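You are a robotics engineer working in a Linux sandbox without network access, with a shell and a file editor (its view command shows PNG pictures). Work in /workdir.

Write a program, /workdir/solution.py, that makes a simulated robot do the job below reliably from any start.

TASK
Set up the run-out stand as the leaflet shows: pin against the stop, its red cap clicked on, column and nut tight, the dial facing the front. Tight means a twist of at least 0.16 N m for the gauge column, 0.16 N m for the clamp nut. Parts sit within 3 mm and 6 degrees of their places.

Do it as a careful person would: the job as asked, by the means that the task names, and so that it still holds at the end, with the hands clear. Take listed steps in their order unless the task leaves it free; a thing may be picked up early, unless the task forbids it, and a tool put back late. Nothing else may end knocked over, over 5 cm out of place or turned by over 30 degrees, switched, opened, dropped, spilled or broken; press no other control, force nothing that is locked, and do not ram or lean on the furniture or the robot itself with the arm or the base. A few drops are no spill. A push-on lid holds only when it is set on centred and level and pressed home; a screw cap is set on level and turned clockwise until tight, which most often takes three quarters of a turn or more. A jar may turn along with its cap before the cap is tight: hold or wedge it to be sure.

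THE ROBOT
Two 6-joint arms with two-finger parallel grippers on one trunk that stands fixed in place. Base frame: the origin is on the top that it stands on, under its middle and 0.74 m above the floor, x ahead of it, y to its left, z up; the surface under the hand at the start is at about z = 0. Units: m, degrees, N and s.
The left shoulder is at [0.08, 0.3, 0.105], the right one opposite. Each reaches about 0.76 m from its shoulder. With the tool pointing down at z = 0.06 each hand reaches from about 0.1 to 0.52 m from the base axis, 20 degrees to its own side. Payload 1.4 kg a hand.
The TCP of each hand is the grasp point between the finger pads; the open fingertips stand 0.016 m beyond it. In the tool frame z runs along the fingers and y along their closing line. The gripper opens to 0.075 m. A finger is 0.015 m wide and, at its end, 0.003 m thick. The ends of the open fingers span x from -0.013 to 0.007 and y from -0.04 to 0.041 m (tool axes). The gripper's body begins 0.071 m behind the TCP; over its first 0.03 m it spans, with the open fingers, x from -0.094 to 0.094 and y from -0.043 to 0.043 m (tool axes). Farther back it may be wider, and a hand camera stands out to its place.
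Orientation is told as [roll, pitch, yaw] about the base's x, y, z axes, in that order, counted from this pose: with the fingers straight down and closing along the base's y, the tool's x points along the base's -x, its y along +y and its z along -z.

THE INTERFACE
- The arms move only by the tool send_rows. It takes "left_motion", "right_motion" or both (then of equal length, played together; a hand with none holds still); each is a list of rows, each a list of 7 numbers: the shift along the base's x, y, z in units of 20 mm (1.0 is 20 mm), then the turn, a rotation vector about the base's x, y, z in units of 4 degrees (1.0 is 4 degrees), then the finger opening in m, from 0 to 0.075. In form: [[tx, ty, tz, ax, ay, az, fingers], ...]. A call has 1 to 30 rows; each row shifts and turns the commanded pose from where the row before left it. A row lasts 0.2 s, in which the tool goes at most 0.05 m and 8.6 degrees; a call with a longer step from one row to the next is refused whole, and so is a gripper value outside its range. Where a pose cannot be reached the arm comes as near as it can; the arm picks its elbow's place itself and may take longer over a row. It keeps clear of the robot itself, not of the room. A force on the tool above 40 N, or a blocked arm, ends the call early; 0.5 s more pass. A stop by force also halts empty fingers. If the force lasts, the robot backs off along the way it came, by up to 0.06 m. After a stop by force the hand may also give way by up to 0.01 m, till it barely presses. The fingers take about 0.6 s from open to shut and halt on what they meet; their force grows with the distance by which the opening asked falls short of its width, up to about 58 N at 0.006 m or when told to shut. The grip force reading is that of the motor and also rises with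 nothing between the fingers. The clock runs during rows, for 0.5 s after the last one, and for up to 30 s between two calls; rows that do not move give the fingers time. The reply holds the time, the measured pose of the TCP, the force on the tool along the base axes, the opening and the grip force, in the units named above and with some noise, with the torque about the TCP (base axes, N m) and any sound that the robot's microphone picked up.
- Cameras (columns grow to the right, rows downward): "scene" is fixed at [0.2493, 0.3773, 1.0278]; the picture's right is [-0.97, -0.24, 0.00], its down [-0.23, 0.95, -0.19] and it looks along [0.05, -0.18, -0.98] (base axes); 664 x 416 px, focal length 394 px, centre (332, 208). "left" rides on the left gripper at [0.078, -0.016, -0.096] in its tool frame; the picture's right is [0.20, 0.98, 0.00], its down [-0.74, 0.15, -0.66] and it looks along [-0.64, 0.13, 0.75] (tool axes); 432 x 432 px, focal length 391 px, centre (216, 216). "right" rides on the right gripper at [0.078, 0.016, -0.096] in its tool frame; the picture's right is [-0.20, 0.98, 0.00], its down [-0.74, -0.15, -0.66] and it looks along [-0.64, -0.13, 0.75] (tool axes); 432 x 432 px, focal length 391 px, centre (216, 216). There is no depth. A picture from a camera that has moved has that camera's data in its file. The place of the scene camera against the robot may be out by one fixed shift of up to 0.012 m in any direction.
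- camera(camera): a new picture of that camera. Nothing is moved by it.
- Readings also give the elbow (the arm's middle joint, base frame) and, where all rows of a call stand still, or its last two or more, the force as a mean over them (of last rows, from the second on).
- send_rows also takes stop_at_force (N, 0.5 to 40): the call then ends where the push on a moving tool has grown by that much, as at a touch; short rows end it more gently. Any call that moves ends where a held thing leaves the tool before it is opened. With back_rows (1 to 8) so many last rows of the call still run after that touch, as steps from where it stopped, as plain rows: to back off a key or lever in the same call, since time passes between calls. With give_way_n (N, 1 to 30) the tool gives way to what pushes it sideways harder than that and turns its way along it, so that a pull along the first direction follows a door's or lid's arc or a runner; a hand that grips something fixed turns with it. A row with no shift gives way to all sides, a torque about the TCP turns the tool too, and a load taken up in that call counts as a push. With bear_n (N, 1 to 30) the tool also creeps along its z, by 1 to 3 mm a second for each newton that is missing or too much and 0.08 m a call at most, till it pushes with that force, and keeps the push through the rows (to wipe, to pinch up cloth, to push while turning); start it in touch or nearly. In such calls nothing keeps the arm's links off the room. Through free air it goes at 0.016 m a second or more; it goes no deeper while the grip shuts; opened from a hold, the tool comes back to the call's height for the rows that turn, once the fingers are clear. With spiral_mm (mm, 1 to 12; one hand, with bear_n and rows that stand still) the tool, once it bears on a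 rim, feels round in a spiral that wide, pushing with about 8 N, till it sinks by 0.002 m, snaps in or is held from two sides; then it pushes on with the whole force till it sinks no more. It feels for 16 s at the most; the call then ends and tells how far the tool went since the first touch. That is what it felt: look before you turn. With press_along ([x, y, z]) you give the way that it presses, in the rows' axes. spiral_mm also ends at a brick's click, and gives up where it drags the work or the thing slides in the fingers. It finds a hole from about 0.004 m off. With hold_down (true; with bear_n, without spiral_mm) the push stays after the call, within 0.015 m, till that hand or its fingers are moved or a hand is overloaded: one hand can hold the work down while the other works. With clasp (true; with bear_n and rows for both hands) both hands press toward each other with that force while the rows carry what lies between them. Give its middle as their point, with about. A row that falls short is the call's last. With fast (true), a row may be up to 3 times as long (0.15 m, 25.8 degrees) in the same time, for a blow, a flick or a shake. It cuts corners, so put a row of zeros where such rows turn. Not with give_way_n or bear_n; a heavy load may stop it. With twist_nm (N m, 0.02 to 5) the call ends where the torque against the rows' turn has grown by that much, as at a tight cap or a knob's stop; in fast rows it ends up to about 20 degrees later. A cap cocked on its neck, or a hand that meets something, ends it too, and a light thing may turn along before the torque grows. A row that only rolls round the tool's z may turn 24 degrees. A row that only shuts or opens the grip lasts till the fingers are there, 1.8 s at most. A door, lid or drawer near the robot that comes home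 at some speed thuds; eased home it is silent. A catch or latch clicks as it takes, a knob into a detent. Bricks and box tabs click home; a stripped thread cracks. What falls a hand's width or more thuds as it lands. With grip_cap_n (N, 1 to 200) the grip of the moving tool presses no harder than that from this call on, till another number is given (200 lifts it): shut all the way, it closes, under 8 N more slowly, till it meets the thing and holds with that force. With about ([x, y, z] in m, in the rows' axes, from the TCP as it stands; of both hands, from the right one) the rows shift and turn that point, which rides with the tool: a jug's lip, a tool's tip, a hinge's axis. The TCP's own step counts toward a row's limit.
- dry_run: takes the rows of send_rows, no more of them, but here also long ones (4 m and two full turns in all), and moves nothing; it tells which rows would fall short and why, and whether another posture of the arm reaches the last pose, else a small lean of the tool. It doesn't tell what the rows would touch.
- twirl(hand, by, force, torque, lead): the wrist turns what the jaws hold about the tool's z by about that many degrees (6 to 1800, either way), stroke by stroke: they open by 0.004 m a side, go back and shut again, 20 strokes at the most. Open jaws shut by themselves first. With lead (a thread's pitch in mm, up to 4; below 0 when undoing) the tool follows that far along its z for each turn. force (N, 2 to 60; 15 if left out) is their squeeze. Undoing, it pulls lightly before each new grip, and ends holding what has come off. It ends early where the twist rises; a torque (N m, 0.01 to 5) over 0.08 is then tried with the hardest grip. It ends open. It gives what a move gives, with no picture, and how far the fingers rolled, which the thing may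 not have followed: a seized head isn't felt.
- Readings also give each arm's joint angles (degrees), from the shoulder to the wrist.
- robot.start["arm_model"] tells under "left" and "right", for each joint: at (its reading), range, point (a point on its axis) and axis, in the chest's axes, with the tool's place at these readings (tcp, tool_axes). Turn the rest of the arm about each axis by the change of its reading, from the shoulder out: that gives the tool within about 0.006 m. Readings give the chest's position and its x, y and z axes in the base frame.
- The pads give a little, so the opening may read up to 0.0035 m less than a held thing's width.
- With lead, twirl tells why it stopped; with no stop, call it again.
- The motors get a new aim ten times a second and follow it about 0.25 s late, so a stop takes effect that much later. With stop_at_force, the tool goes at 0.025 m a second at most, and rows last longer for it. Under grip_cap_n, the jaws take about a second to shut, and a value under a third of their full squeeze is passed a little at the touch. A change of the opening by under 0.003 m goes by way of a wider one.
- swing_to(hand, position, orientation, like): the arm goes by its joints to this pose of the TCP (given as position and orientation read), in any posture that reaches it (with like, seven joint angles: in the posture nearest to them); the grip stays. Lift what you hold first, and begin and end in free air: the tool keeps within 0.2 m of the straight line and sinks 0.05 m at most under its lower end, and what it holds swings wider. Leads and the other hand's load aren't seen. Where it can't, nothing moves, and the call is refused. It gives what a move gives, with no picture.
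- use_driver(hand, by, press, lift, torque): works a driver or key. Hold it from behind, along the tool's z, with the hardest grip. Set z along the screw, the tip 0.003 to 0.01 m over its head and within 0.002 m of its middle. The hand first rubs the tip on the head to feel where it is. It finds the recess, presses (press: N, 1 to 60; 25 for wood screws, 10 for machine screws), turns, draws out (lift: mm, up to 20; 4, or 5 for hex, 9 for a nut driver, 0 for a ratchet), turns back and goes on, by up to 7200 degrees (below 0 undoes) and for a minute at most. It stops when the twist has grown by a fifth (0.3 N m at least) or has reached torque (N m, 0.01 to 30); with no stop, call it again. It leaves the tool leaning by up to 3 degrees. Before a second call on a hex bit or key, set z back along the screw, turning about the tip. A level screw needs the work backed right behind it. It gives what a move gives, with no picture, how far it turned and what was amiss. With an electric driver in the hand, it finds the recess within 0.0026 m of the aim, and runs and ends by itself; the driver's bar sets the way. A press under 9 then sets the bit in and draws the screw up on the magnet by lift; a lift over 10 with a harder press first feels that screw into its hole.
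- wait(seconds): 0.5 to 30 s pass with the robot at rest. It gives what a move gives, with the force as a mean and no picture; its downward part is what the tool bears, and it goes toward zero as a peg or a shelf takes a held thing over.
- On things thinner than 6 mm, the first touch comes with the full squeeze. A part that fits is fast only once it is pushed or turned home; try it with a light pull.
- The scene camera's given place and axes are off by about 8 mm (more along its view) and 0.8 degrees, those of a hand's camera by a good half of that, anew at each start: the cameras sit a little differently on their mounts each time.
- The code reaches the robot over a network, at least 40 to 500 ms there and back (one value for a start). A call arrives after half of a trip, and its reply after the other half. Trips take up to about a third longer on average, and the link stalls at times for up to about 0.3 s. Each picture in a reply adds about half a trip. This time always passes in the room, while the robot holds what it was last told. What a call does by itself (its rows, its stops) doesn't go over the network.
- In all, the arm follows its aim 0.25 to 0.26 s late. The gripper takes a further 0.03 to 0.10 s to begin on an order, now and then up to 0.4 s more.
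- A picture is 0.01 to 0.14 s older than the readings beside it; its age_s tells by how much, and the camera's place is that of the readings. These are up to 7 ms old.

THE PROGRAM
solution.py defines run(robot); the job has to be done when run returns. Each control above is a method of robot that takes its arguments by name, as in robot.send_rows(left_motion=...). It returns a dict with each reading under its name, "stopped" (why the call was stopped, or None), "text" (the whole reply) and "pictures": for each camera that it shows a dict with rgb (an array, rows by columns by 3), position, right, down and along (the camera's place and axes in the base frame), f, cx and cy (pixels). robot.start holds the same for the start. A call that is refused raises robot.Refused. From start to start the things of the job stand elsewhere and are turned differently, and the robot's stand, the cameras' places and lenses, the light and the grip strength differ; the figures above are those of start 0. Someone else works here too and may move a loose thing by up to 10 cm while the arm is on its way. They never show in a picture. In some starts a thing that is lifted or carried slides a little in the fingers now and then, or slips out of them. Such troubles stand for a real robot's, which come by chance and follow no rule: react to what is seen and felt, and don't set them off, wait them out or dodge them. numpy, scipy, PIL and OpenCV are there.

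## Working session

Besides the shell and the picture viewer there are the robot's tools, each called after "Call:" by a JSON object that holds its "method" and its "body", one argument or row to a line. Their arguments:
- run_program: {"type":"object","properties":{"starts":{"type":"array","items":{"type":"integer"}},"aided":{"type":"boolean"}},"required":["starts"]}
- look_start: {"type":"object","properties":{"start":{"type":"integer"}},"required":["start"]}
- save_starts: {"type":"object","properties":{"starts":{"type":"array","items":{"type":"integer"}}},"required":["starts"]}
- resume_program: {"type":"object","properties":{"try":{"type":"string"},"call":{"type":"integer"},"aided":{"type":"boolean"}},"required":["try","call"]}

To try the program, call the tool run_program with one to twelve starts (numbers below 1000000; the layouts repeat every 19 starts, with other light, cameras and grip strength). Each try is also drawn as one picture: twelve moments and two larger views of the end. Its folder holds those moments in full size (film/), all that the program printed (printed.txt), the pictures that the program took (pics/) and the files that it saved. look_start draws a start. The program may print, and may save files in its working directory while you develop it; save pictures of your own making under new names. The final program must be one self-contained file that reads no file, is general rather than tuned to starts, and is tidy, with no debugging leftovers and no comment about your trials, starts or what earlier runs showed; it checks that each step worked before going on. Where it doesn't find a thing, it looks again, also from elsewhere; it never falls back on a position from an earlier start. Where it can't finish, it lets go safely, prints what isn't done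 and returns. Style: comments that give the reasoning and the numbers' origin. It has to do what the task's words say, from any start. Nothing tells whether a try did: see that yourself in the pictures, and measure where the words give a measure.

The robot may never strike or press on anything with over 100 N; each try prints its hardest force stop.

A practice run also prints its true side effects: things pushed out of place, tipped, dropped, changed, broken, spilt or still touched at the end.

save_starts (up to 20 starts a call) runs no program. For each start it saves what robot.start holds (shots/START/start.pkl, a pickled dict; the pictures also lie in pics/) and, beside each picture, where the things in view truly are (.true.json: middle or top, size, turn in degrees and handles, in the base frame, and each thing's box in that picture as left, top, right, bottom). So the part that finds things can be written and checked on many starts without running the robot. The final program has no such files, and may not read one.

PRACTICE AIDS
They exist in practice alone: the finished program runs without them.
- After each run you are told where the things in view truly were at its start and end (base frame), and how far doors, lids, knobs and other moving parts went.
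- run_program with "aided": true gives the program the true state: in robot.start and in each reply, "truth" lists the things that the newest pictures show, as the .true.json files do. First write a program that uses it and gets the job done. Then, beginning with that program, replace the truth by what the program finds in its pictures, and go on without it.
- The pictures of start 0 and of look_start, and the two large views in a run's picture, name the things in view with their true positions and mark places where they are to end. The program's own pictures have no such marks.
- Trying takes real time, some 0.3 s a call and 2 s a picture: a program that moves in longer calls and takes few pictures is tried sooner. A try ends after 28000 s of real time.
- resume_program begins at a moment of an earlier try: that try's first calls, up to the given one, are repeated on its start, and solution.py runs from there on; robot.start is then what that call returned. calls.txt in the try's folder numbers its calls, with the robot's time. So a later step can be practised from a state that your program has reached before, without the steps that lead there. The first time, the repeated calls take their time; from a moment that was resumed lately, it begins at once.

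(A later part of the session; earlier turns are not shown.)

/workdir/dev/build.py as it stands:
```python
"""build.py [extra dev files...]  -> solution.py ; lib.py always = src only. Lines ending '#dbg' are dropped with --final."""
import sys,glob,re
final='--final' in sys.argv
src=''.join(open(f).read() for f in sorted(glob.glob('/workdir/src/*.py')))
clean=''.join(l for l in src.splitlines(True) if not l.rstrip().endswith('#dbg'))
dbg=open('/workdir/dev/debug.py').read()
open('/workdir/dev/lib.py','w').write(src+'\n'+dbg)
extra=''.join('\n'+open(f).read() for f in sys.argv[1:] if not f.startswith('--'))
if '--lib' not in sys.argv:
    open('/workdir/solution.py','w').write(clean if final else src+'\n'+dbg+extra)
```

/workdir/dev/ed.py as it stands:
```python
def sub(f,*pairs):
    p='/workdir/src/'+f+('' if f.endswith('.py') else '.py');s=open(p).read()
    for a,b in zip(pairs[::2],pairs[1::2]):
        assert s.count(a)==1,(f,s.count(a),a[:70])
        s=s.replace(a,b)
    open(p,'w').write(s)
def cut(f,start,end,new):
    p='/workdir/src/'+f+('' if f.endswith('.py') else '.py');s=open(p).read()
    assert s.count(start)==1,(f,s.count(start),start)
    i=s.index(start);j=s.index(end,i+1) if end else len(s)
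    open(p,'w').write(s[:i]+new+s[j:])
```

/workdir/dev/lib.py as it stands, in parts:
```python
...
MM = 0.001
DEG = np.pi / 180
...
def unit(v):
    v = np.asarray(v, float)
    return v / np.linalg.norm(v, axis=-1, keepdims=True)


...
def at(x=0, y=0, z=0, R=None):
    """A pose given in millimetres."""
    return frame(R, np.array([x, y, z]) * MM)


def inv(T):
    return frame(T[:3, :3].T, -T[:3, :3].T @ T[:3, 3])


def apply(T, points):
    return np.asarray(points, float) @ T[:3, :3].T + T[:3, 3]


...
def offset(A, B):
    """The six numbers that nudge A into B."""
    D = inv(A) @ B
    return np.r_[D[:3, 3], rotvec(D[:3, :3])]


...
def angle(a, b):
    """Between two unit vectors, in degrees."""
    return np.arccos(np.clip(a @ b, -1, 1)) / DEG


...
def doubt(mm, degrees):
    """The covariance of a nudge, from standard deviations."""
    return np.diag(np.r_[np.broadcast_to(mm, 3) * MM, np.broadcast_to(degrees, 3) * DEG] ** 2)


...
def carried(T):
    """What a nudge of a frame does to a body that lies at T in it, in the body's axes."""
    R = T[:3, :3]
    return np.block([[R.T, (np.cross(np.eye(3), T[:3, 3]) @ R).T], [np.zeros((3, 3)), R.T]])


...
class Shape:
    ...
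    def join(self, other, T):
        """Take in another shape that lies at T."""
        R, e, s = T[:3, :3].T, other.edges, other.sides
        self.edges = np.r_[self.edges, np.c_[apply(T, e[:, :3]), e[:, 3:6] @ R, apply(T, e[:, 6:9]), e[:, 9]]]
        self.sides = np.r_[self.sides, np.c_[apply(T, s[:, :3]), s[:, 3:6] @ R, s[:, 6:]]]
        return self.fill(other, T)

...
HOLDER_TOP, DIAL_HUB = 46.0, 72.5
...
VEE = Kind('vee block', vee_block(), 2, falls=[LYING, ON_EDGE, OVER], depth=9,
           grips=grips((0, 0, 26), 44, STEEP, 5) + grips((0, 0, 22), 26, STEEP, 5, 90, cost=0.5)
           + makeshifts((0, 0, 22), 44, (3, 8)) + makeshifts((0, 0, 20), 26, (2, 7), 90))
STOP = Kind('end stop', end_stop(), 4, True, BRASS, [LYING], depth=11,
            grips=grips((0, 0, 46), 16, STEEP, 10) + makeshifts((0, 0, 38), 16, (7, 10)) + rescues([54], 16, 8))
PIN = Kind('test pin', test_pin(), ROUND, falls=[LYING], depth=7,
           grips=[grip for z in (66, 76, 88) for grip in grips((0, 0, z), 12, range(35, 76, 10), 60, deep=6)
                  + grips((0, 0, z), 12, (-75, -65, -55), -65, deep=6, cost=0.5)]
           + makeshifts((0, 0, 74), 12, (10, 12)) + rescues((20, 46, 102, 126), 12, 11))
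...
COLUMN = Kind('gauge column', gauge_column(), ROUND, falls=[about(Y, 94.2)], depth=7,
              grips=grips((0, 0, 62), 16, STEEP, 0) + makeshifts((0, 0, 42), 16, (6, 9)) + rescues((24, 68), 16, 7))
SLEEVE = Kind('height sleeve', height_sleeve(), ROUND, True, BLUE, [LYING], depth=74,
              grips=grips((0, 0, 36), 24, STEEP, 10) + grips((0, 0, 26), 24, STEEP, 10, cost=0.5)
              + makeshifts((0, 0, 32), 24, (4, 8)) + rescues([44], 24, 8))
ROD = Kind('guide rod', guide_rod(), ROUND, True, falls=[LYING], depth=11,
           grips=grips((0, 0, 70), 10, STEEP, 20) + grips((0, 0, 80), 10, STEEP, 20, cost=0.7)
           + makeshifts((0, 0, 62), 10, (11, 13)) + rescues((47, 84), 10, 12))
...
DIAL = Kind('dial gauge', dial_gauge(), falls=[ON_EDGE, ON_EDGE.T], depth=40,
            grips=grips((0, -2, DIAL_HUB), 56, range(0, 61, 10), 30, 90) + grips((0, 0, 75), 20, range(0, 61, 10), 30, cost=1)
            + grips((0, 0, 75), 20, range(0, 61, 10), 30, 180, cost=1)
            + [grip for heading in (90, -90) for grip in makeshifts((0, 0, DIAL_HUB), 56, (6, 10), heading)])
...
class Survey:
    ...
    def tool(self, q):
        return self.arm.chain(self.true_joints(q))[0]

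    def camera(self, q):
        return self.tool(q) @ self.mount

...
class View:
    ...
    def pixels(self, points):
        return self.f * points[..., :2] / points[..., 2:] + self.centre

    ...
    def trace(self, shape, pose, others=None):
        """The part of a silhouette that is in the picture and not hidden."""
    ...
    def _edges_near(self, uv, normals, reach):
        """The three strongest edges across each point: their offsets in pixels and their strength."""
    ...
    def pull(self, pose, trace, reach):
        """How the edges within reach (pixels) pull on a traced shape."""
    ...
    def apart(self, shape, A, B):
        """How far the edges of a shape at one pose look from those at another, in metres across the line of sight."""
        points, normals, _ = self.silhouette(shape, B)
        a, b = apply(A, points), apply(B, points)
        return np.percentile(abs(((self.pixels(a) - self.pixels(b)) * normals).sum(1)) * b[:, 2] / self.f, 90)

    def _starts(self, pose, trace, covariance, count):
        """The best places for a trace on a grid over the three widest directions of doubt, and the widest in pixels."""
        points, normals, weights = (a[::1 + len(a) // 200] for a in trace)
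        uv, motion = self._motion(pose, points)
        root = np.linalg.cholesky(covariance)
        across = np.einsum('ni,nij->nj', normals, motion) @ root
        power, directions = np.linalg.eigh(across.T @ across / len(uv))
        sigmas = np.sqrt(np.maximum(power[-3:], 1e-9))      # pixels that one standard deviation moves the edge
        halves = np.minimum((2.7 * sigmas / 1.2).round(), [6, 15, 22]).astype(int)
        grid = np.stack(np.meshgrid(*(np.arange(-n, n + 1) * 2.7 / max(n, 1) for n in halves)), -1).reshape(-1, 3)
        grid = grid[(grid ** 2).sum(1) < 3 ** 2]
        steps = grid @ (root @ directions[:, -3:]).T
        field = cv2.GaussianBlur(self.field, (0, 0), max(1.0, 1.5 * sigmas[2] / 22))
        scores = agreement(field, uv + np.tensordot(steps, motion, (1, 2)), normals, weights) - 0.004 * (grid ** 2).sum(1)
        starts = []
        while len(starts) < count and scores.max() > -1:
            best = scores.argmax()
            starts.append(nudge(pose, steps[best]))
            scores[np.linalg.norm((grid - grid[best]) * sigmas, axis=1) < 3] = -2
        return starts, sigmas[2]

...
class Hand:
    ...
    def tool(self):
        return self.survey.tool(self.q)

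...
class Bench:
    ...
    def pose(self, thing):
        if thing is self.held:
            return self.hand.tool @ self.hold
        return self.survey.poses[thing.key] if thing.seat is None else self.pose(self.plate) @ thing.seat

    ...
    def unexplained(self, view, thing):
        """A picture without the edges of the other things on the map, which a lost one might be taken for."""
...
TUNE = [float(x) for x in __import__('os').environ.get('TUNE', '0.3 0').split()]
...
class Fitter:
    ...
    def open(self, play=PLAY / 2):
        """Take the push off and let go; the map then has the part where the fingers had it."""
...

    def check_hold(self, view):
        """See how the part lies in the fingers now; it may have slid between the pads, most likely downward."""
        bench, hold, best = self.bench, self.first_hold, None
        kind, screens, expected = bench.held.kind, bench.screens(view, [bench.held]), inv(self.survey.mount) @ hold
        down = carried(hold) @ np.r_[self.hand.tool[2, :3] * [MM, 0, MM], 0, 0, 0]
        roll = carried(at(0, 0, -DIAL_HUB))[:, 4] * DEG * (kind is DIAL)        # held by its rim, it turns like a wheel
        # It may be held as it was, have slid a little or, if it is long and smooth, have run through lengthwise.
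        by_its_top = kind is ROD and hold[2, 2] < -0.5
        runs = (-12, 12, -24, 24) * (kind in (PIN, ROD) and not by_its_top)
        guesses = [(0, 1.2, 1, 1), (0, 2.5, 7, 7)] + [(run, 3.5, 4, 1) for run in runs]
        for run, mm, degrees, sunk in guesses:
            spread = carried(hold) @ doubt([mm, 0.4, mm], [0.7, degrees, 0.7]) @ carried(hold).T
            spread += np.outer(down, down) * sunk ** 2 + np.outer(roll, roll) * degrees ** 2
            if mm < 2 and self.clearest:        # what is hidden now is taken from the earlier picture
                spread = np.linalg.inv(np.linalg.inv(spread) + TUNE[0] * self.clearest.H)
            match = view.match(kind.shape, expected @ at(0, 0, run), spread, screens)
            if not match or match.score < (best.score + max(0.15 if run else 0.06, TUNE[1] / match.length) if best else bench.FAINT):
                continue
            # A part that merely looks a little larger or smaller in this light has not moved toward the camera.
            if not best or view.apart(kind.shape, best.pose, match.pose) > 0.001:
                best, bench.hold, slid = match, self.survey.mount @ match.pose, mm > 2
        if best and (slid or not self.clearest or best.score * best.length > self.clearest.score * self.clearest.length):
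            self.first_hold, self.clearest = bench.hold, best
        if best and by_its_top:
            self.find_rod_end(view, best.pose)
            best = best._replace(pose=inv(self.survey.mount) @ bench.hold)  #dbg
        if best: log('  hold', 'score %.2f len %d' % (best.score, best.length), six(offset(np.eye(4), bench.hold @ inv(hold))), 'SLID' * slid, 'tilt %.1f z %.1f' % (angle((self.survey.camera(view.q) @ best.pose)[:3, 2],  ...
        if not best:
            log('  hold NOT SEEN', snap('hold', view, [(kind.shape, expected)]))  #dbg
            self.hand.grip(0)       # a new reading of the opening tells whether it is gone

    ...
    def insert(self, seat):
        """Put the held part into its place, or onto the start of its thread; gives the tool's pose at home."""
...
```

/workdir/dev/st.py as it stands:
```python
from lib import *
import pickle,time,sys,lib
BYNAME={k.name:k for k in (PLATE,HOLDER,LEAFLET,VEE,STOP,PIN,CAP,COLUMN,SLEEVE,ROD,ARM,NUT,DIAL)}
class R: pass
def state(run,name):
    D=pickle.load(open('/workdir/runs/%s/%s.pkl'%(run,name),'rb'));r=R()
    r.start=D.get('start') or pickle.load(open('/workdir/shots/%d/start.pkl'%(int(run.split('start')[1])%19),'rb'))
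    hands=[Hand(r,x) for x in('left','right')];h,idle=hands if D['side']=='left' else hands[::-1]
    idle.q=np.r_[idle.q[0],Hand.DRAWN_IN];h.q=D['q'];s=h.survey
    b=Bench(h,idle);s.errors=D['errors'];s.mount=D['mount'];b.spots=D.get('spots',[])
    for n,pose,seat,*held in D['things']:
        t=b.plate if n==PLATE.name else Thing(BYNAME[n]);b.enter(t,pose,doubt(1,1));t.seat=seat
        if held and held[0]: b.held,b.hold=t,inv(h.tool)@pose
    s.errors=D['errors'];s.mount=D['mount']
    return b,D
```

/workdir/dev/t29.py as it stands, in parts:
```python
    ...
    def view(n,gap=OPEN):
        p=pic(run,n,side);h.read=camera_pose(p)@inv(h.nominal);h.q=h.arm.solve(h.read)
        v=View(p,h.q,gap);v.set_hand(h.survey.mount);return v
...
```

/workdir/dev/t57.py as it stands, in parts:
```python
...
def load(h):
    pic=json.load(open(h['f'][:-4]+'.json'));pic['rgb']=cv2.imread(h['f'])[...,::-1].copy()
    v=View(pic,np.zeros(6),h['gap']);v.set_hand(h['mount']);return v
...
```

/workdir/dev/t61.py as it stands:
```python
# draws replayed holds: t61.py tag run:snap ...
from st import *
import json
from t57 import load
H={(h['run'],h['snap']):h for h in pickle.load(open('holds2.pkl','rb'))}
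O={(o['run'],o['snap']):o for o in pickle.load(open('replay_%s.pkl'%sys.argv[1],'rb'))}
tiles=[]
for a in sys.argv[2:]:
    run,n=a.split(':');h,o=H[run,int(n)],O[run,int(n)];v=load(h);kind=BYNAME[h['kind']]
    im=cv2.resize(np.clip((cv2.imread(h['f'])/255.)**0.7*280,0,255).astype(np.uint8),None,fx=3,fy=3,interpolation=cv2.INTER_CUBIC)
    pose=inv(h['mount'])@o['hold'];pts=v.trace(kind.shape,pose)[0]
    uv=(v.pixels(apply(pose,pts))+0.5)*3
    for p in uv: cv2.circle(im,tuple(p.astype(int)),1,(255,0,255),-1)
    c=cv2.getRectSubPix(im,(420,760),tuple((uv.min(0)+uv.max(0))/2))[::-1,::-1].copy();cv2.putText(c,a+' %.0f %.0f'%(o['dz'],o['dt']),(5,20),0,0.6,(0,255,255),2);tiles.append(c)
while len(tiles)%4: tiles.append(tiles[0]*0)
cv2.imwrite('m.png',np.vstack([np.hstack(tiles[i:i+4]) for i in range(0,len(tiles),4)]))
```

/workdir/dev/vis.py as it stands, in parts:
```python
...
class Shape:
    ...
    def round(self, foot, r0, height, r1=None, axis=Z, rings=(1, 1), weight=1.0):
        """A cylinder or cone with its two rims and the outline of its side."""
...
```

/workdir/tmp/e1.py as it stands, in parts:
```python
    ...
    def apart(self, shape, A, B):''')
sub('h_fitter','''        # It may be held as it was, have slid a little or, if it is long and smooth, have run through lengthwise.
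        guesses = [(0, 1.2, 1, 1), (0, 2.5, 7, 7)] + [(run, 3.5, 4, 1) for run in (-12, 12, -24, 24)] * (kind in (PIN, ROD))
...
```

View /workdir/tmp/m.png

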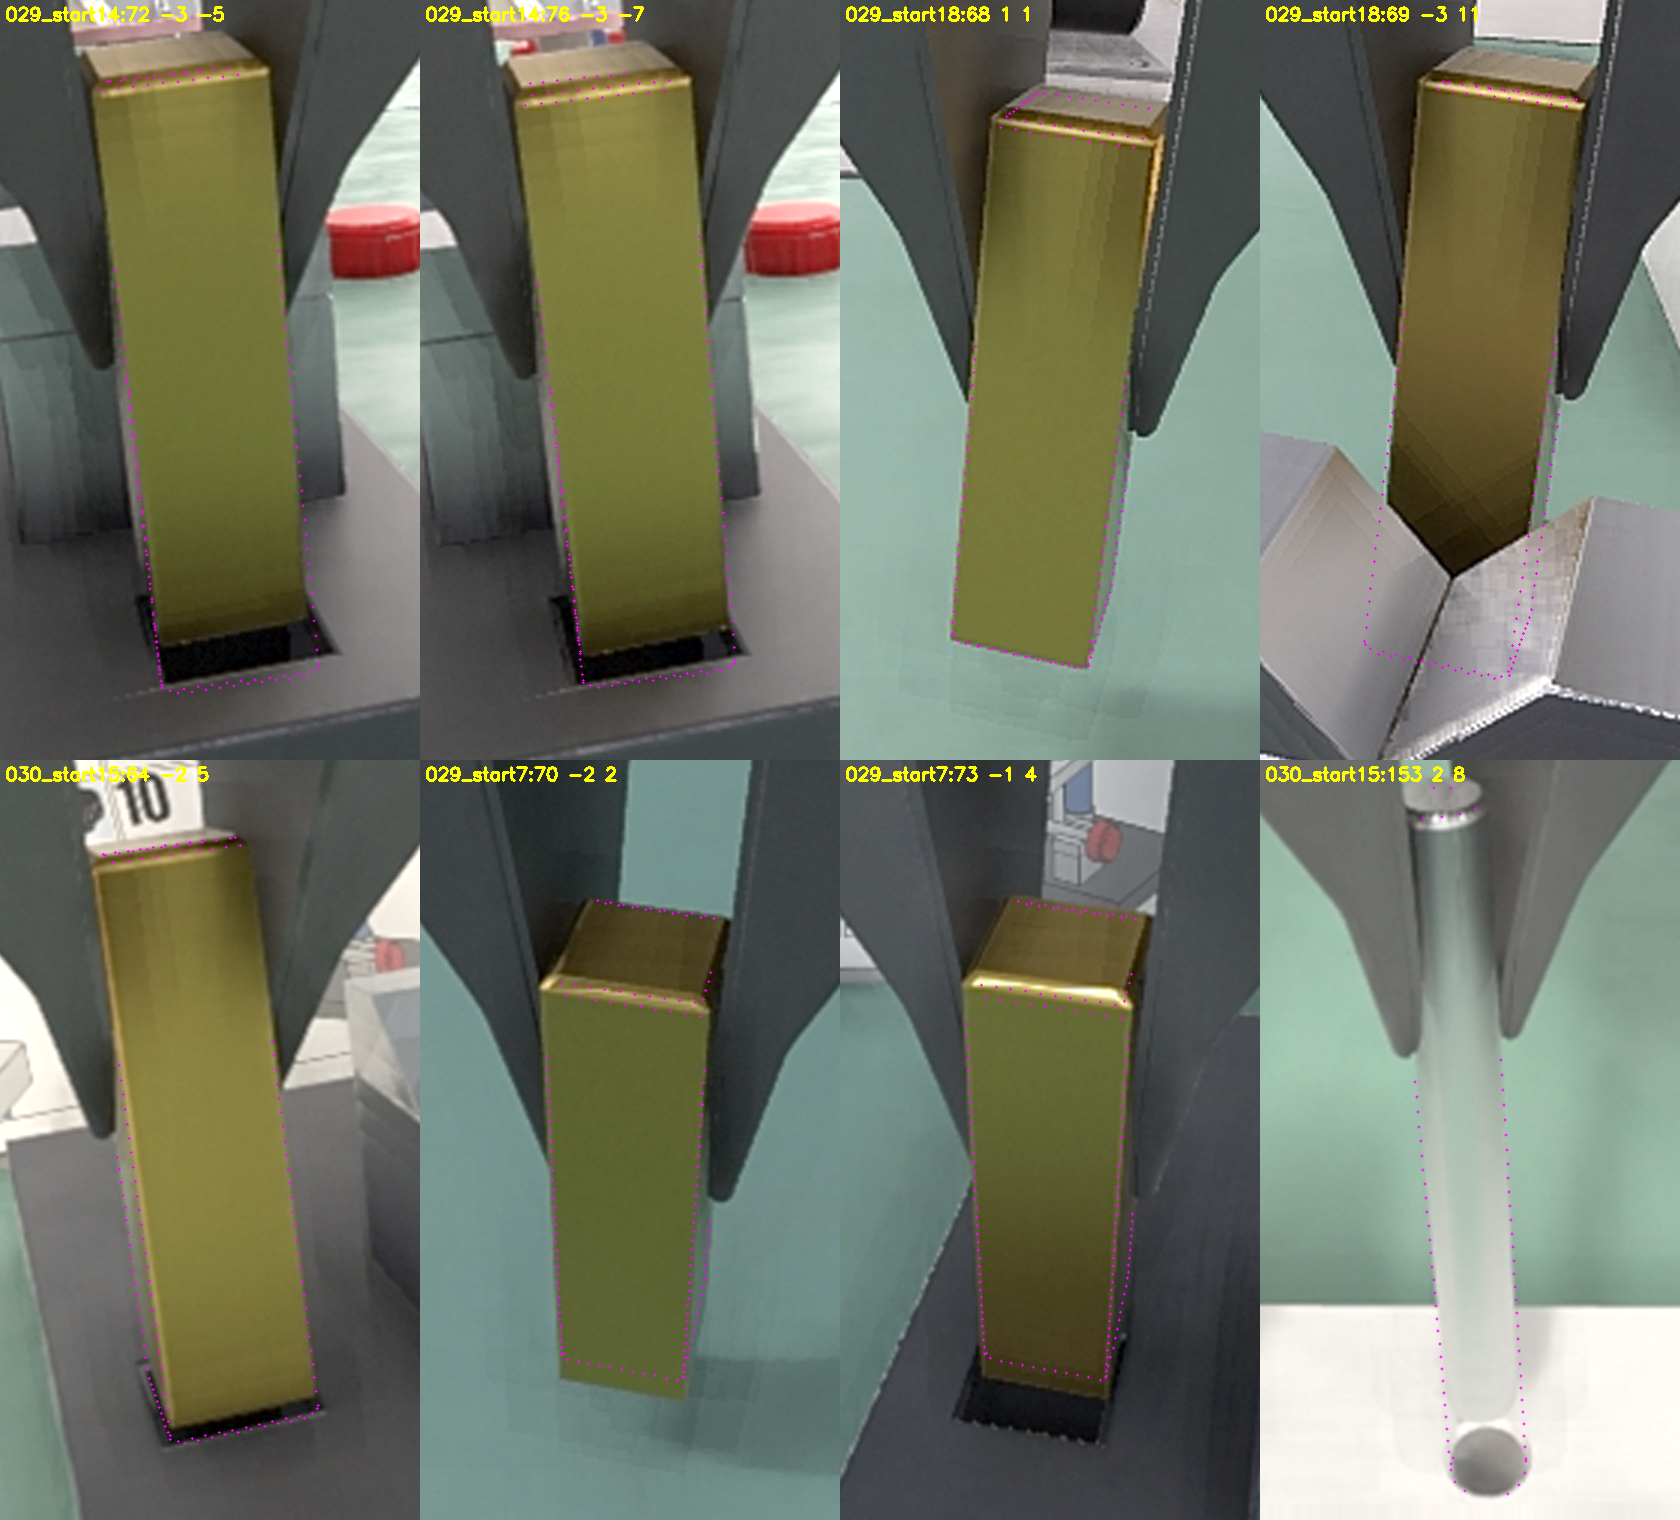

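```bash
cd /workdir; python - <<'E'
import sys; sys.path.insert(0,'dev')
from ed import *
sub('d_view','''    def _starts(self''','''    def unmoved(self, earlier, shape, A, B, others):
        """Whether the edges of a shape at A in an earlier picture are still there, where at B they would be gone."""
        points, normals, weights = self.trace(shape, A, others)
        uv = self.pixels(apply(A, points))
        weights = weights * (abs(((self.pixels(apply(B, points)) - uv) * normals).sum(1)) > 2)
        if weights.sum() < 3:
            return False
        (then, was), (now, strength) = (view._edges_near(uv, normals, 2) for view in (earlier, self))
        kept = was[:, :1] * strength * np.exp(-0.5 * ((then[:, :1] - now) / 0.6) ** 2)
        return kept.max(1) @ weights > TUNE[2] * was[:, 0] @ weights

    def _starts(self''')
cut('h_fitter','    def check_hold','        if best and by_its_top:','''    def check_hold(self, view):
        """See how the part lies in the fingers now; it may have slid between the pads, most likely downward."""
        bench, hold, best = self.bench, self.first_hold, None
        kind, screens, expected = bench.held.kind, bench.screens(view, [bench.held]), inv(self.survey.mount) @ hold
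        view, (earlier, clearest) = bench.unexplained(view, bench.held) if TUNE[3] else view, self.clearest or (None, None)
        down = carried(hold) @ np.r_[self.hand.tool[2, :3] * [MM, 0, MM], 0, 0, 0]
        roll = carried(at(0, 0, -DIAL_HUB))[:, 4] * DEG * (kind is DIAL)        # held by its rim, it turns like a wheel
        # It may be held as it was, have slid a little or, if it is long and smooth, have run through lengthwise.
        by_its_top = kind is ROD and hold[2, 2] < -0.5
        runs = (-12, 12, -24, 24) * (kind in (PIN, ROD) and not by_its_top)
        guesses = [(0, 1.2, 1, 1), (0, 2.5, 7, 7)] + [(run, 3.5, 4, 1) for run in runs]
        for run, mm, degrees, sunk in guesses:
            spread = carried(hold) @ doubt([mm, 0.4, mm], [0.7, degrees, 0.7]) @ carried(hold).T
            spread += np.outer(down, down) * sunk ** 2 + np.outer(roll, roll) * degrees ** 2
            if mm < 2 and earlier:      # what is hidden now is taken from the earlier picture
                spread = np.linalg.inv(np.linalg.inv(spread) + TUNE[0] * clearest.H)
            match = view.match(kind.shape, expected @ at(0, 0, run), spread, screens)
            if not match or match.score < (best.score + max(0.15 if run else 0.06, TUNE[1] / match.length) if best else bench.FAINT):
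                continue
            # A part that merely looks a little larger or smaller in this light has not moved toward the camera.
            if best and view.apart(kind.shape, best.pose, match.pose) < 0.001:
                continue
            if best and earlier and view.unmoved(earlier, kind.shape, expected, match.pose, screens):
                if not TUNE[4] or earlier.pull(match.pose, earlier.trace(kind.shape, match.pose), 2).score < clearest.score - 0.03:
                    continue
            best, bench.hold, slid = match, self.survey.mount @ match.pose, mm > 2
        if best and (slid or not earlier or best.score * best.length > clearest.score * clearest.length):
            self.first_hold, self.clearest = bench.hold, (view, best)
''')
E
grep -n "def cut" -A8 dev/ed.py; python dev/build.py --lib; cd tmp; export OMP_NUM_THREADS=1 OPENBLAS_NUM_THREADS=1; for t in "0.3 0 9 1 0" "0.3 0 0.4 0 0" "0.3 0 0.4 1 0" "0.3 0 0.4 1 1" "0.3 0 0.55 1 1"; do echo $t; TUNE="$t" python ../dev/t60.py new stop rod pin; done
```

```text
7:def cut(f,start,end,new):
8-    p='/workdir/src/'+f+('' if f.endswith('.py') else '.py');s=open(p).read()
9-    assert s.count(start)==1,(f,s.count(start),start)
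10-    i=s.index(start);j=s.index(end,i+1) if end else len(s)
11-    open(p,'w').write(s[:i]+new+s[j:])
0.3 0 9 1 0
end stop       n 118 dz -1.2+-1.15 >3: 1 | dtilt rms 2.22 >3: 18 >5: 3
guide rod      n 130 dz -1.0+-1.16 >3: 1 | dtilt rms 2.40 >3: 14 >5: 11
test pin       n  91 dz -0.7+-1.55 >3: 5 | dtilt rms 2.40 >3: 18 >5: 7
0.3 0 0.4 0 0
end stop       n 118 dz -1.5+-1.33 >3: 2 | dtilt rms 1.70 >3: 14 >5: 2
guide rod      n 130 dz -1.1+-1.13 >3: 1 | dtilt rms 3.86 >3: 18 >5: 18
test pin       n  91 dz -0.4+-1.25 >3: 1 | dtilt rms 1.81 >3: 11 >5: 1
0.3 0 0.4 1 0
end stop       n 118 dz -1.4+-1.29 >3: 2 | dtilt rms 1.65 >3: 12 >5: 3
guide rod      n 130 dz -1.1+-1.16 >3: 1 | dtilt rms 2.86 >3: 16 >5: 14
test pin       n  91 dz -0.7+-1.54 >3: 6 | dtilt rms 2.35 >3: 17 >5: 7
0.3 0 0.4 1 1
end stop       n 118 dz -1.2+-1.11 >3: 1 | dtilt rms 1.61 >3: 9 >5: 2
guide rod      n 130 dz -1.1+-1.19 >3: 1 | dtilt rms 2.16 >3: 9 >5: 7
test pin       n  91 dz -0.7+-1.54 >3: 5 | dtilt rms 2.35 >3: 17 >5: 7
0.3 0 0.55 1 1
end stop       n 118 dz -1.2+-1.11 >3: 1 | dtilt rms 1.61 >3: 9 >5: 2
guide rod      n 130 dz -1.1+-1.19 >3: 1 | dtilt rms 2.16 >3: 9 >5: 7
test pin       n  91 dz -0.7+-1.55 >3: 5 | dtilt rms 2.40 >3: 18 >5: 7
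```

```bash
cd /workdir/tmp; cat > ../dev/t62.py <<'E'
import pickle,numpy as np,itertools,sys
H={(h['run'],h['snap']):h for h in pickle.load(open('holds2.pkl','rb'))}
for key,g in itertools.groupby(pickle.load(open('replay_%s.pkl'%sys.argv[1],'rb')),lambda o:(o['run'],o['kind'],o['n'])):
    g=list(g)
    if max(abs(o['dt']) for o in g)>3.2 or max(abs(o['dz']+1) for o in g[1:] or g)>4: print(key,' | '.join('%d: %.0f %.0f (t%s)'%(o['snap'],o['dz'],o['dt'],H[o['run'],o['snap']]['truth'][0][0] if H[o['run'],o['snap']]['truth'] else '?') for o in g[:40] if len(g)<8 or abs(o['dt'])>3 or abs(o['dz']+1)>4))
E
export OMP_NUM_THREADS=1 OPENBLAS_NUM_THREADS=1; TUNE="0.3 0 0.4 1 1" python ../dev/t60.py new stop rod pin >/dev/null; python ../dev/t62.py new;  TUNE="0.3 0 0.4 0 1" python ../dev/t60.py new2 stop rod pin; python ../dev/t62.py new2
```

```text
('029_start14', 'end stop', 3) 74: -1 4 (t7) | 76: -1 4 (t8) | 78: -1 5 (t9)
('029_start14', 'guide rod', 10) 141: 1 9 (t0) | 142: -2 9 (t0) | 144: -1 8 (t1)
('029_start9', 'end stop', 4) 74: 2 1 (t90) | 75: 3 -0 (t122)
('030_start11', 'test pin', 4) 75: 4 -0 (t1) | 76: -3 1 (t90) | 78: -2 3 (t93) | 80: -1 3 (t84) | 82: -1 3 (t84) | 84: -1 4 (t84)
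('030_start15', 'end stop', 3) 72: -1 5 (t2)
('030_start15', 'guide rod', 9) 153: 2 8 (t0) | 154: -3 -3 (t8) | 156: -3 1 (t1)
('031_start35', 'end stop', 3) 64: -1 1 (t0) | 65: -3 0 (t1) | 67: -4 6 (t0)
('031_start37', 'test pin', 4) 107: -5 -4 (t100) | 109: -4 -5 (t100) | 111: -3 -5 (t100) | 113: -4 -6 (t101) | 114: -2 -6 (t101) | 116: -3 -5 (t98) | 118: -3 -4 (t99) | 120: -3 -5 (t98) | 122: -3 -5 (t98) | 124: -4 -8 (t100) | 125: -2 -5 (t101) | 127: -1 -6 (t94) | 129: 0 -6 (t97)
('029_start7', 'end stop', 3) 70: -2 2 (t1) | 71: -2 -1 (t3) | 73: -1 4 (t7) | 75: -2 4 (t4) | 77: -1 4 (t4) | 79: -2 4 (t4)
('030_start5', 'guide rod', 10) 192: -1 -9 (t16) | 194: -3 -8 (t14) | 196: 0 -9 (t16) | 202: -1 -5 (t18) | 203: 1 -4 (t18) | 205: -0 -5 (t18) | 207: -1 -6 (t21)
('031_start30', 'test pin', 4) 67: 1 0 (t1) | 68: -1 1 (t89) | 70: 1 3 (t87)
end stop       n 118 dz -1.4+-1.28 >3: 3 | dtilt rms 1.52 >3: 10 >5: 2
guide rod      n 130 dz -1.2+-1.15 >3: 1 | dtilt rms 3.30 >3: 9 >5: 9
test pin       n  91 dz -0.4+-1.25 >3: 1 | dtilt rms 1.81 >3: 11 >5: 1
('029_start14', 'end stop', 3) 72: -3 4 (t9) | 80: -5 -2 (t10) | 85: -2 3 (t5) | 87: -2 3 (t7) | 89: -2 3 (t5)
('029_start14', 'guide rod', 10) 141: 1 9 (t0)
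('029_start9', 'end stop', 4) 74: 2 1 (t90) | 75: 3 -0 (t122)
('030_start11', 'test pin', 4) 75: 4 -0 (t1) | 76: -3 1 (t90) | 78: -2 3 (t93) | 80: -1 3 (t84) | 82: -1 3 (t84) | 84: -1 4 (t84)
('030_start15', 'end stop', 3) 72: -1 5 (t2)
('030_start15', 'guide rod', 9) 153: 2 8 (t0) | 154: -2 -3 (t8) | 156: -2 1 (t1)
('031_start35', 'end stop', 3) 64: -1 1 (t0) | 65: -3 0 (t1) | 67: -4 6 (t0)
('031_start37', 'test pin', 4) 113: -2 -4 (t101) | 114: -0 -4 (t101) | 118: -0 -5 (t99) | 120: -1 -5 (t98) | 122: -1 -5 (t98) | 125: 0 -7 (t101) | 129: 2 -3 (t97)
('029_start7', 'end stop', 3) 70: -2 2 (t1) | 71: -2 -1 (t3) | 73: -1 4 (t7) | 75: -2 4 (t4) | 77: -1 4 (t4) | 79: -2 4 (t4)
('030_start5', 'guide rod', 10) 192: -1 -11 (t16) | 194: -2 -10 (t14) | 196: -2 -9 (t16) | 198: -2 -10 (t16) | 200: -1 -11 (t15) | 202: -3 -12 (t18) | 203: -2 -13 (t18) | 205: -2 -13 (t18) | 207: -3 -16 (t21)
('031_start30', 'test pin', 4) 67: 1 0 (t1) | 68: -1 1 (t89) | 70: 1 3 (t87)
```

```bash
cd /workdir/tmp; python ../dev/t61.py new 029_start14:141 029_start14:142 029_start14:69 029_start14:74 030_start15:72 031_start35:67 030_start5:192 030_start11:80
```

```text
(no output)
```

View /workdir/tmp/m.png

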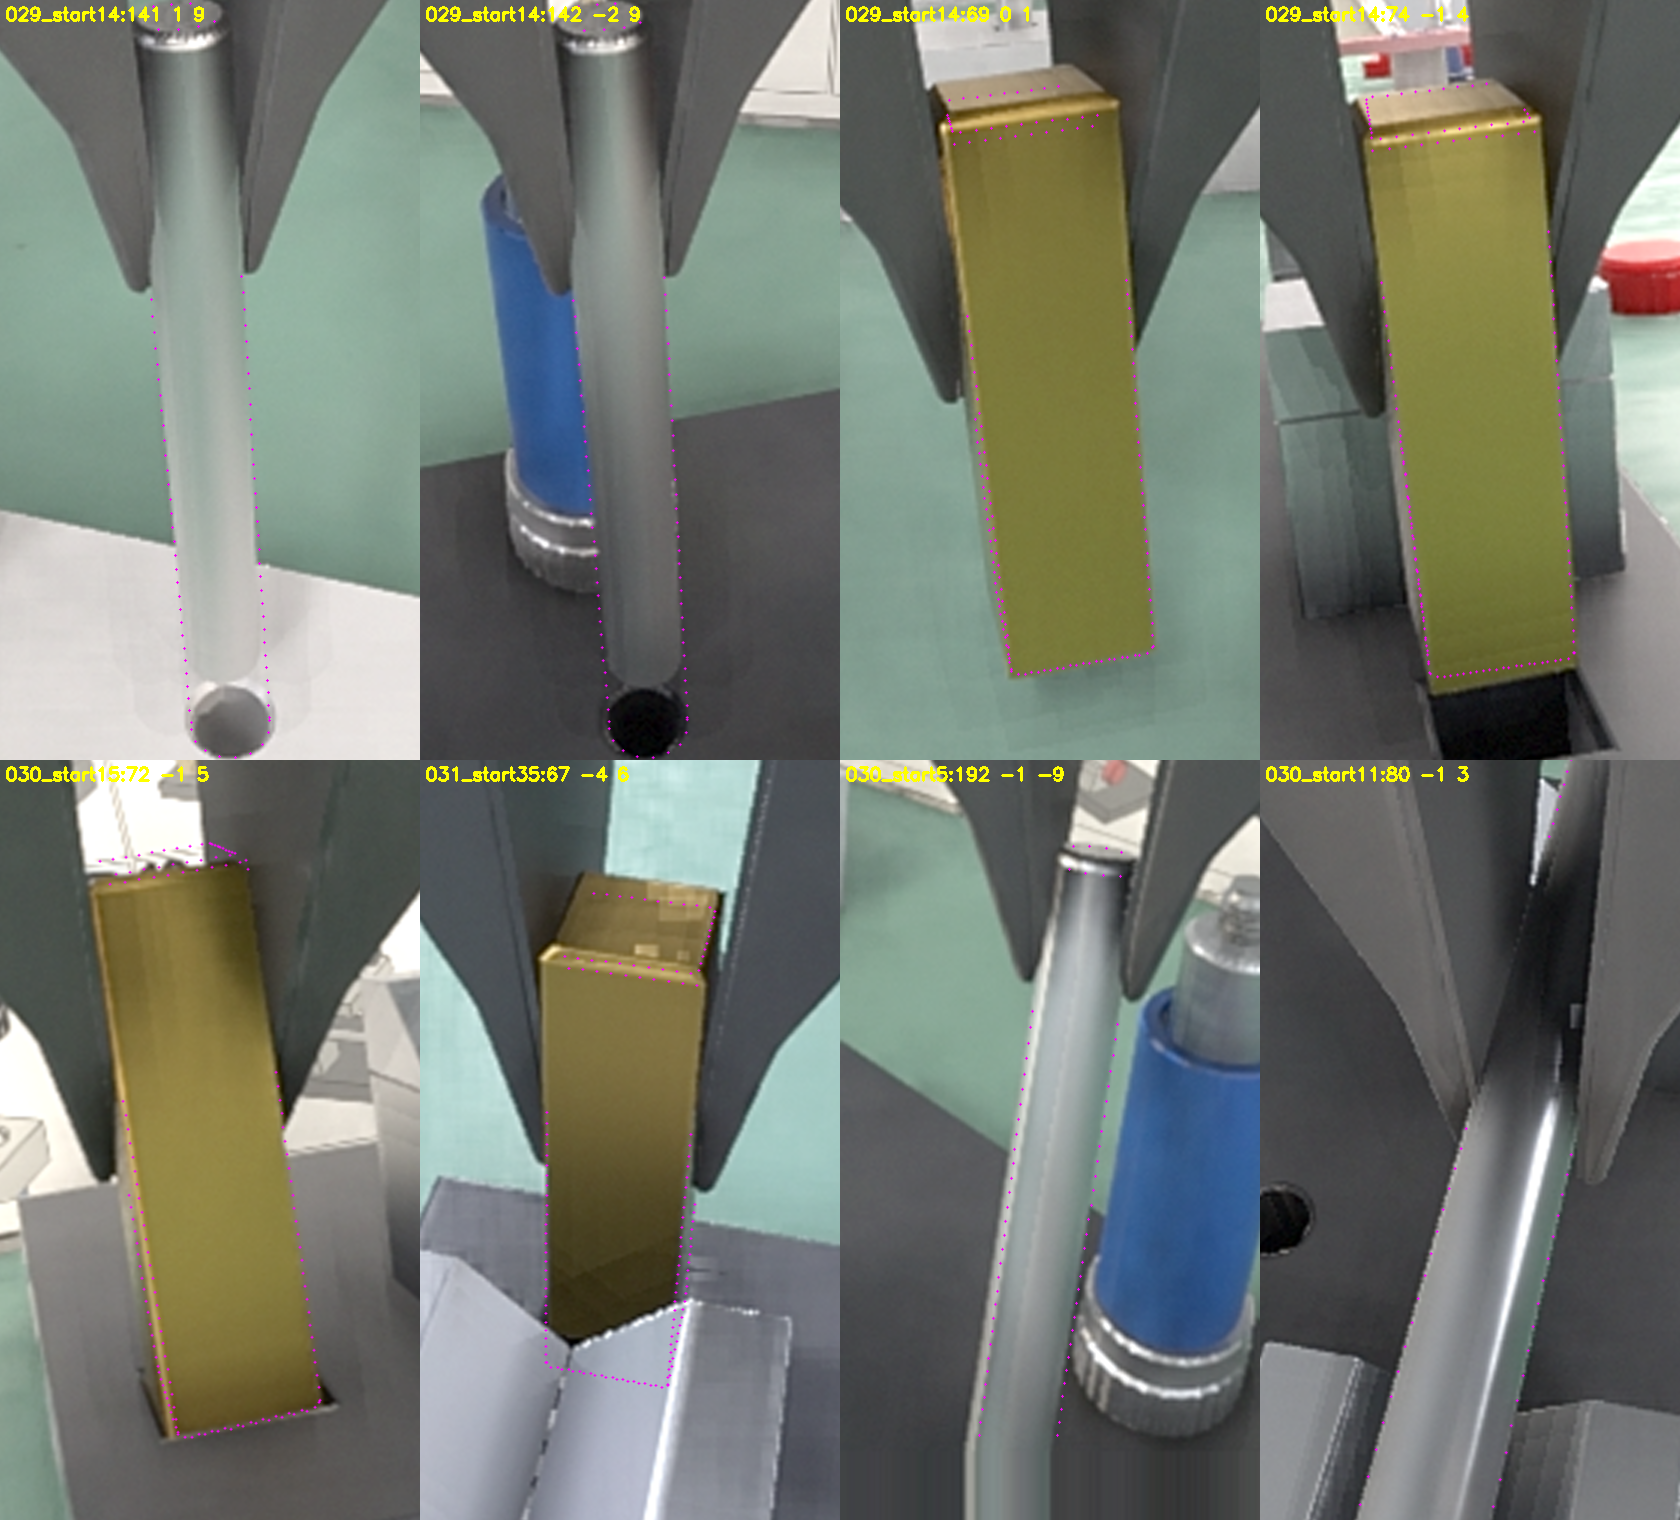

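```bash
cd /workdir/tmp; cat > ../dev/t63.py <<'E'
from st import *
from t57 import load,H
for name in (STOP.name,SLEEVE.name,COLUMN.name,VEE.name):
  S=[h for h in H if h['kind']==name and h['k']==0 and h['tilt']<10 and angle(h['grip'][:3,2],-Z)<45][:33];V=[load(h) for h in S];kind=BYNAME[name]
  for mm,deg,tries in (1.2,1,3),(2,1,3),(2.5,1,5):
    r=[]
    for h,v in zip(S,V):
        hold=h['first'];sp=carried(hold)@doubt([mm,0.4,mm],[0.7,deg,0.7])@carried(hold).T
        m=v.match(kind.shape,inv(h['mount'])@hold,sp,None,tries)
        o=offset(np.eye(4),h['mount']@m.pose@inv(hold));los=-unit(h['mount'][:3,3])
        r.append([m.score,o[:3]@los/MM,o[:3]@np.cross(Y,los)/MM,o[4]/DEG])
    r=np.array(r);print(name,mm,tries,r.mean(0).round(2),r.std(0).round(2),'min score %.2f'%r[:,0].min())
    if name==STOP.name: print('   ',[(h['run'][2:],x.round(1).tolist()) for h,x in zip(S,r) if h['run'] in('029_start14','029_start7','031_start35')])
E
python ../dev/t63.py
```

```text
end stop 1.2 3 [ 0.79 -0.37  0.25 -0.4 ] [0.11 0.36 1.17 0.72] min score 0.39
    [('9_start14', [0.6, -1.3, 0.5, -0.5]), ('9_start7', [0.4, -1.0, 4.4, -1.5]), ('1_start35', [0.6, -0.6, -2.9, 0.2])]
end stop 2 3 [ 0.83 -0.82  0.16 -0.24] [0.07 0.86 1.53 0.87] min score 0.61
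    [('9_start14', [0.7, -3.0, -0.0, -0.8]), ('9_start7', [0.8, -2.6, 6.6, 0.4]), ('1_start35', [0.7, -1.7, -3.0, 0.1])]
end stop 2.5 5 [ 0.85 -1.02  0.15 -0.32] [0.06 1.06 1.48 0.72] min score 0.63
    [('9_start14', [0.7, -3.7, -0.3, -0.7]), ('9_start7', [0.9, -3.0, 6.4, 0.5]), ('1_start35', [0.8, -2.8, -3.1, -0.3])]
height sleeve 1.2 3 [ 0.71 -0.7  -1.23  0.88] [0.09 0.31 1.15 0.73] min score 0.54
height sleeve 2 3 [ 0.78 -1.79 -1.35  0.47] [0.08 0.85 1.19 0.58] min score 0.58
height sleeve 2.5 5 [ 0.82 -2.3  -1.39  0.38] [0.06 1.14 1.18 0.61] min score 0.63
gauge column 1.2 3 [ 0.68 -0.37 -0.44 -0.1 ] [0.07 0.26 0.97 0.48] min score 0.39
gauge column 2 3 [ 0.69 -0.87 -0.55 -0.04] [0.07 0.56 1.08 0.58] min score 0.39
gauge column 2.5 5 [ 0.7  -1.09 -0.62 -0.02] [0.08 0.72 1.1  0.58] min score 0.40
vee block 1.2 3 [ 0.75 -0.15 -0.15  0.12] [0.09 0.25 0.75 0.48] min score 0.38
vee block 2 3 [ 0.76 -0.29 -0.07  0.03] [0.08 0.48 1.09 0.49] min score 0.45
vee block 2.5 5 [ 0.76 -0.36 -0.08  0.04] [0.08 0.56 1.09 0.5 ] min score 0.45
```

```bash
cd /workdir; python - <<'E'
import sys; sys.path.insert(0,'dev')
from ed import *
sub('h_fitter','''[(0, 1.2, 1, 1), (0, 2.5, 7, 7)] + [''','''[(0, 1.2, 1, 1), (0, 2.5, 1.2, 4), (0, 2.5, 7, 7)] + [''','''expected @ at(0, 0, run), spread, screens)''','''expected @ at(0, 0, run), spread, screens, int(TUNE[5]))''')
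E
python dev/build.py --lib; cd tmp; export OMP_NUM_THREADS=1 OPENBLAS_NUM_THREADS=1;  for t in "0.3 0 0.4 0 1 3" "0.3 0 0.4 0 1 5" "0.3 0 0.4 1 1 5"; do echo $t; TUNE="$t" python ../dev/t60.py new stop rod pin;  python ../dev/t62.py new | grep -v "031_start37', 'test\|030_start5', 'guide\|030_start11', 'test"; done
```

```text
0.3 0 0.4 0 1 3
end stop       n 118 dz -1.3+-1.25 >3: 2 | dtilt rms 1.67 >3: 12 >5: 1
guide rod      n 130 dz -1.1+-1.15 >3: 1 | dtilt rms 3.34 >3: 11 >5: 9
test pin       n  91 dz -0.4+-1.20 >3: 1 | dtilt rms 2.06 >3: 15 >5: 3
('029_start14', 'end stop', 3) 72: -6 1 (t9) | 76: -1 4 (t8) | 78: -0 5 (t9) | 81: -0 3 (t10) | 83: -0 4 (t9) | 85: -1 4 (t5) | 87: -1 5 (t7) | 89: -1 5 (t5)
('029_start14', 'guide rod', 10) 141: 1 9 (t0)
('029_start9', 'end stop', 4) 74: 2 1 (t90) | 75: 3 -0 (t122)
('030_start15', 'guide rod', 9) 153: 2 8 (t0) | 154: -2 -3 (t8) | 156: -2 1 (t1)
('031_start21', 'guide rod', 9) 134: -0 -4 (t5) | 138: -3 -4 (t6)
('031_start35', 'end stop', 3) 64: -1 1 (t0) | 65: -3 0 (t1) | 67: -4 6 (t0)
('029_start7', 'end stop', 3) 70: -2 2 (t1) | 71: -2 -1 (t3) | 73: -1 4 (t7) | 75: -2 4 (t4) | 77: -1 4 (t4) | 79: -2 4 (t4)
('031_start30', 'test pin', 4) 67: 1 0 (t1) | 68: -1 1 (t89) | 70: 1 3 (t87)
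0.3 0 0.4 0 1 5
end stop       n 118 dz -1.1+-1.15 >3: 1 | dtilt rms 1.40 >3: 6 >5: 0
guide rod      n 130 dz -1.0+-1.19 >3: 1 | dtilt rms 1.35 >3: 3 >5: 0
test pin       n  91 dz -0.5+-1.21 >3: 1 | dtilt rms 3.04 >3: 16 >5: 9
('029_start14', 'end stop', 3) 87: -1 3 (t7) | 89: -1 3 (t5)
('029_start14', 'guide rod', 10) 141: 1 9 (t0)
('029_start9', 'end stop', 4) 74: 2 1 (t90) | 75: 3 -0 (t122)
('030_start15', 'guide rod', 9) 153: 2 8 (t0) | 154: -2 -3 (t8) | 156: -2 1 (t1)
('031_start21', 'guide rod', 9) 134: -0 -4 (t5) | 138: -3 -4 (t6)
('029_start7', 'end stop', 3) 70: -2 2 (t1) | 71: -2 -1 (t3) | 73: -1 4 (t7) | 75: -2 4 (t4) | 77: -1 4 (t4) | 79: -2 4 (t4)
('031_start30', 'test pin', 4) 67: 1 -0 (t1) | 68: -1 1 (t89) | 70: 1 3 (t87)
0.3 0 0.4 1 1 5
end stop       n 118 dz -1.2+-1.11 >3: 1 | dtilt rms 1.31 >3: 4 >5: 0
guide rod      n 130 dz -0.9+-1.17 >3: 1 | dtilt rms 2.66 >3: 8 >5: 7
test pin       n  91 dz -0.8+-1.46 >3: 4 | dtilt rms 2.42 >3: 20 >5: 6
('029_start14', 'guide rod', 10) 141: 1 9 (t0) | 142: -2 9 (t0) | 144: -1 8 (t1)
('029_start9', 'end stop', 4) 74: 2 1 (t90) | 75: 3 -0 (t122)
('030_start15', 'guide rod', 9) 153: 2 8 (t0) | 154: -3 -3 (t8) | 156: -3 1 (t1)
('029_start7', 'end stop', 3) 70: -2 2 (t1) | 71: -2 -1 (t3) | 73: -1 4 (t7) | 75: -2 4 (t4) | 77: -1 4 (t4) | 79: -2 4 (t4)
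('030_start15', 'test pin', 4) 88: 0 1 (t0) | 89: -3 2 (t88) | 91: -2 4 (t85) | 93: -3 5 (t88)
```

```bash
cd /workdir/tmp; export OMP_NUM_THREADS=1 OPENBLAS_NUM_THREADS=1; TUNE="0.3 0 0.4 0 1 5" python ../dev/t60.py new stop pin >/dev/null;  python ../dev/t62.py new | grep "test pin"; python ../dev/t61.py new 029_start7:70 029_start7:73 031_start37:113 031_start37:122; grep -A3 "STEP 2" ../runs/029_start7/log.txt | cut -c1-150; grep "hold.* 7[0-5]$\|gripped" ../runs/029_start7/log.txt | sed -n 3,8p| cut -c1-150
```

```text
('030_start11', 'test pin', 4) 75: 1 -0 (t1) | 76: -2 0 (t90) | 78: -1 4 (t93) | 80: -1 3 (t84) | 82: -1 4 (t84) | 84: -1 3 (t84)
('031_start30', 'test pin', 4) 67: 1 -0 (t1) | 68: -1 1 (t89) | 70: 1 3 (t87)
('031_start37', 'test pin', 4) 107: -3 -3 (t100) | 113: -2 -10 (t101) | 114: 0 -8 (t101) | 116: -0 -4 (t98) | 118: -0 -7 (t99) | 120: -1 -7 (t98) | 122: -1 -6 (t98) | 124: -2 -9 (t100) | 125: 0 -15 (t101) | 127: -0 -7 (t94) | 129: 2 -7 (t97)
[ 798] STEP 2 end stop  t=425
[ 798]  plan end stop direct 0.6
[ 804]  pick end stop [ 0.  0. 46.] [180.  10. 180.] [16. 50. 25. 95. -1. -8.]
[ 805]   sight end stop score 0.82 len 136 [-1.71  0.54 -1.07  0.46  0.18  3.39] 69
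--
[2451] STEP 2 end stop the end stop does not sit right t=1928
[2456]   plate score 0.79 len 655 [-0.04  0.3  -0.34  0.3  -0.03 -0.17] 260
[2456]    tempered [-0.2  -0.13 -0.11  0.13  0.03 -0.08]
[2456]   seat vee block score 0.88 len 134 off 0.3 [-0.02  0.13  0.05 -0.    0.51  0.06] 261
--
[2458] STEP 2 end stop no grip on the end stop is within reach t=1936
[2460]   plate score 0.79 len 657 [-0.03  0.36 -0.27  0.29 -0.   -0.15] 264
[2460]    tempered [-0.16 -0.05 -0.03  0.13  0.04 -0.07]
[2460]   seat vee block score 0.88 len 135 off 0.4 [ 0.07  0.12  0.01 -0.07  0.41 -0.15] 265
--
[2463] STEP 2 end stop no grip on the end stop is within reach t=1940
[2465] STEP 2 end stop the arm cannot get at the end stop t=1940
[2469]   plate score 0.79 len 658 [-0.25  0.38 -0.18  0.28 -0.04 -0.05] 268
[2469]    tempered [-0.37 -0.    0.04  0.13  0.01  0.  ]
[2469]   seat vee block score 0.88 len 134 off 0.3 [ 0.02  0.09 -0.06 -0.16  0.44 -0.05] 269
--
[2471] STEP 2 end stop no grip on the end stop is within reach t=1947
[2473] STEP 2 end stop the arm cannot get at the end stop t=1947
[2477]   plate score 0.79 len 657 [ 0.24  0.4  -0.24  0.23 -0.05 -0.09] 272
[2477]    tempered [ 0.12  0.03 -0.01  0.11 -0.01 -0.04]
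[2477]   seat vee block score 0.89 len 133 off 0.3 [ 0.12  0.11 -0.01 -0.09  0.23  0.02] 273
--
[2480] STEP 2 end stop no grip on the end stop is within reach t=1953
[2482] STEP 2 end stop the arm cannot get at the end stop t=1953
[2485]   plate score 0.79 len 655 [ 0.66  0.48 -0.29  0.29 -0.1  -0.19] 276
[2485]    tempered [ 0.49  0.06 -0.05  0.13 -0.02 -0.1 ]
[2485]   seat vee block score 0.88 len 133 off 0.3 [ 0.03  0.13  0.04 -0.03  0.4  -0.08] 277
--
[2487] STEP 2 end stop no grip on the end stop is within reach t=1960
[2489] STEP 2 end stop the arm cannot get at the end stop t=1960
[2492]   plate score 0.80 len 653 [ 0.33  0.49 -0.29  0.29 -0.18 -0.06] 280
[2492]    tempered [ 0.13  0.05 -0.01  0.13 -0.08  0.02]
[2492]   seat vee block score 0.88 len 133 off 0.3 [-0.05  0.13 -0.02 -0.05  0.51 -0.06] 281
[ 811]   gripped 0.0154 52.0 [ 3.48 -0.1   5.06  0.01 -0.76  0.01]
[ 813]   hold score 0.56 len 92 [ 5.36  0.64  3.41 -0.68 -1.42  0.04]  tilt 2.3 z 41.9 [(1, 44)] 70
[ 825]   hold score 0.75 len 96 [ 4.54  0.64 -1.82  1.02  7.62 -0.53] SLID tilt 9.0 z 70.6 [(3, 68)] 71
[ 837]   hold score 0.86 len 84 [ 2.41 -0.27  3.17 -0.45 -2.83 -0.29]  tilt 4.0 z 52.5 [(7, 53)] 73
[ 843]   hold score 0.74 len 100 [ 0.8  -0.06  1.03 -0.45 -2.59 -0.08]  tilt 0.4 z 58.8 [(4, 58)] 75
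[ 892]   gripped 0.0112 51.9 [ 0.47  0.38 -2.03  0.   -0.04  0.09]
```

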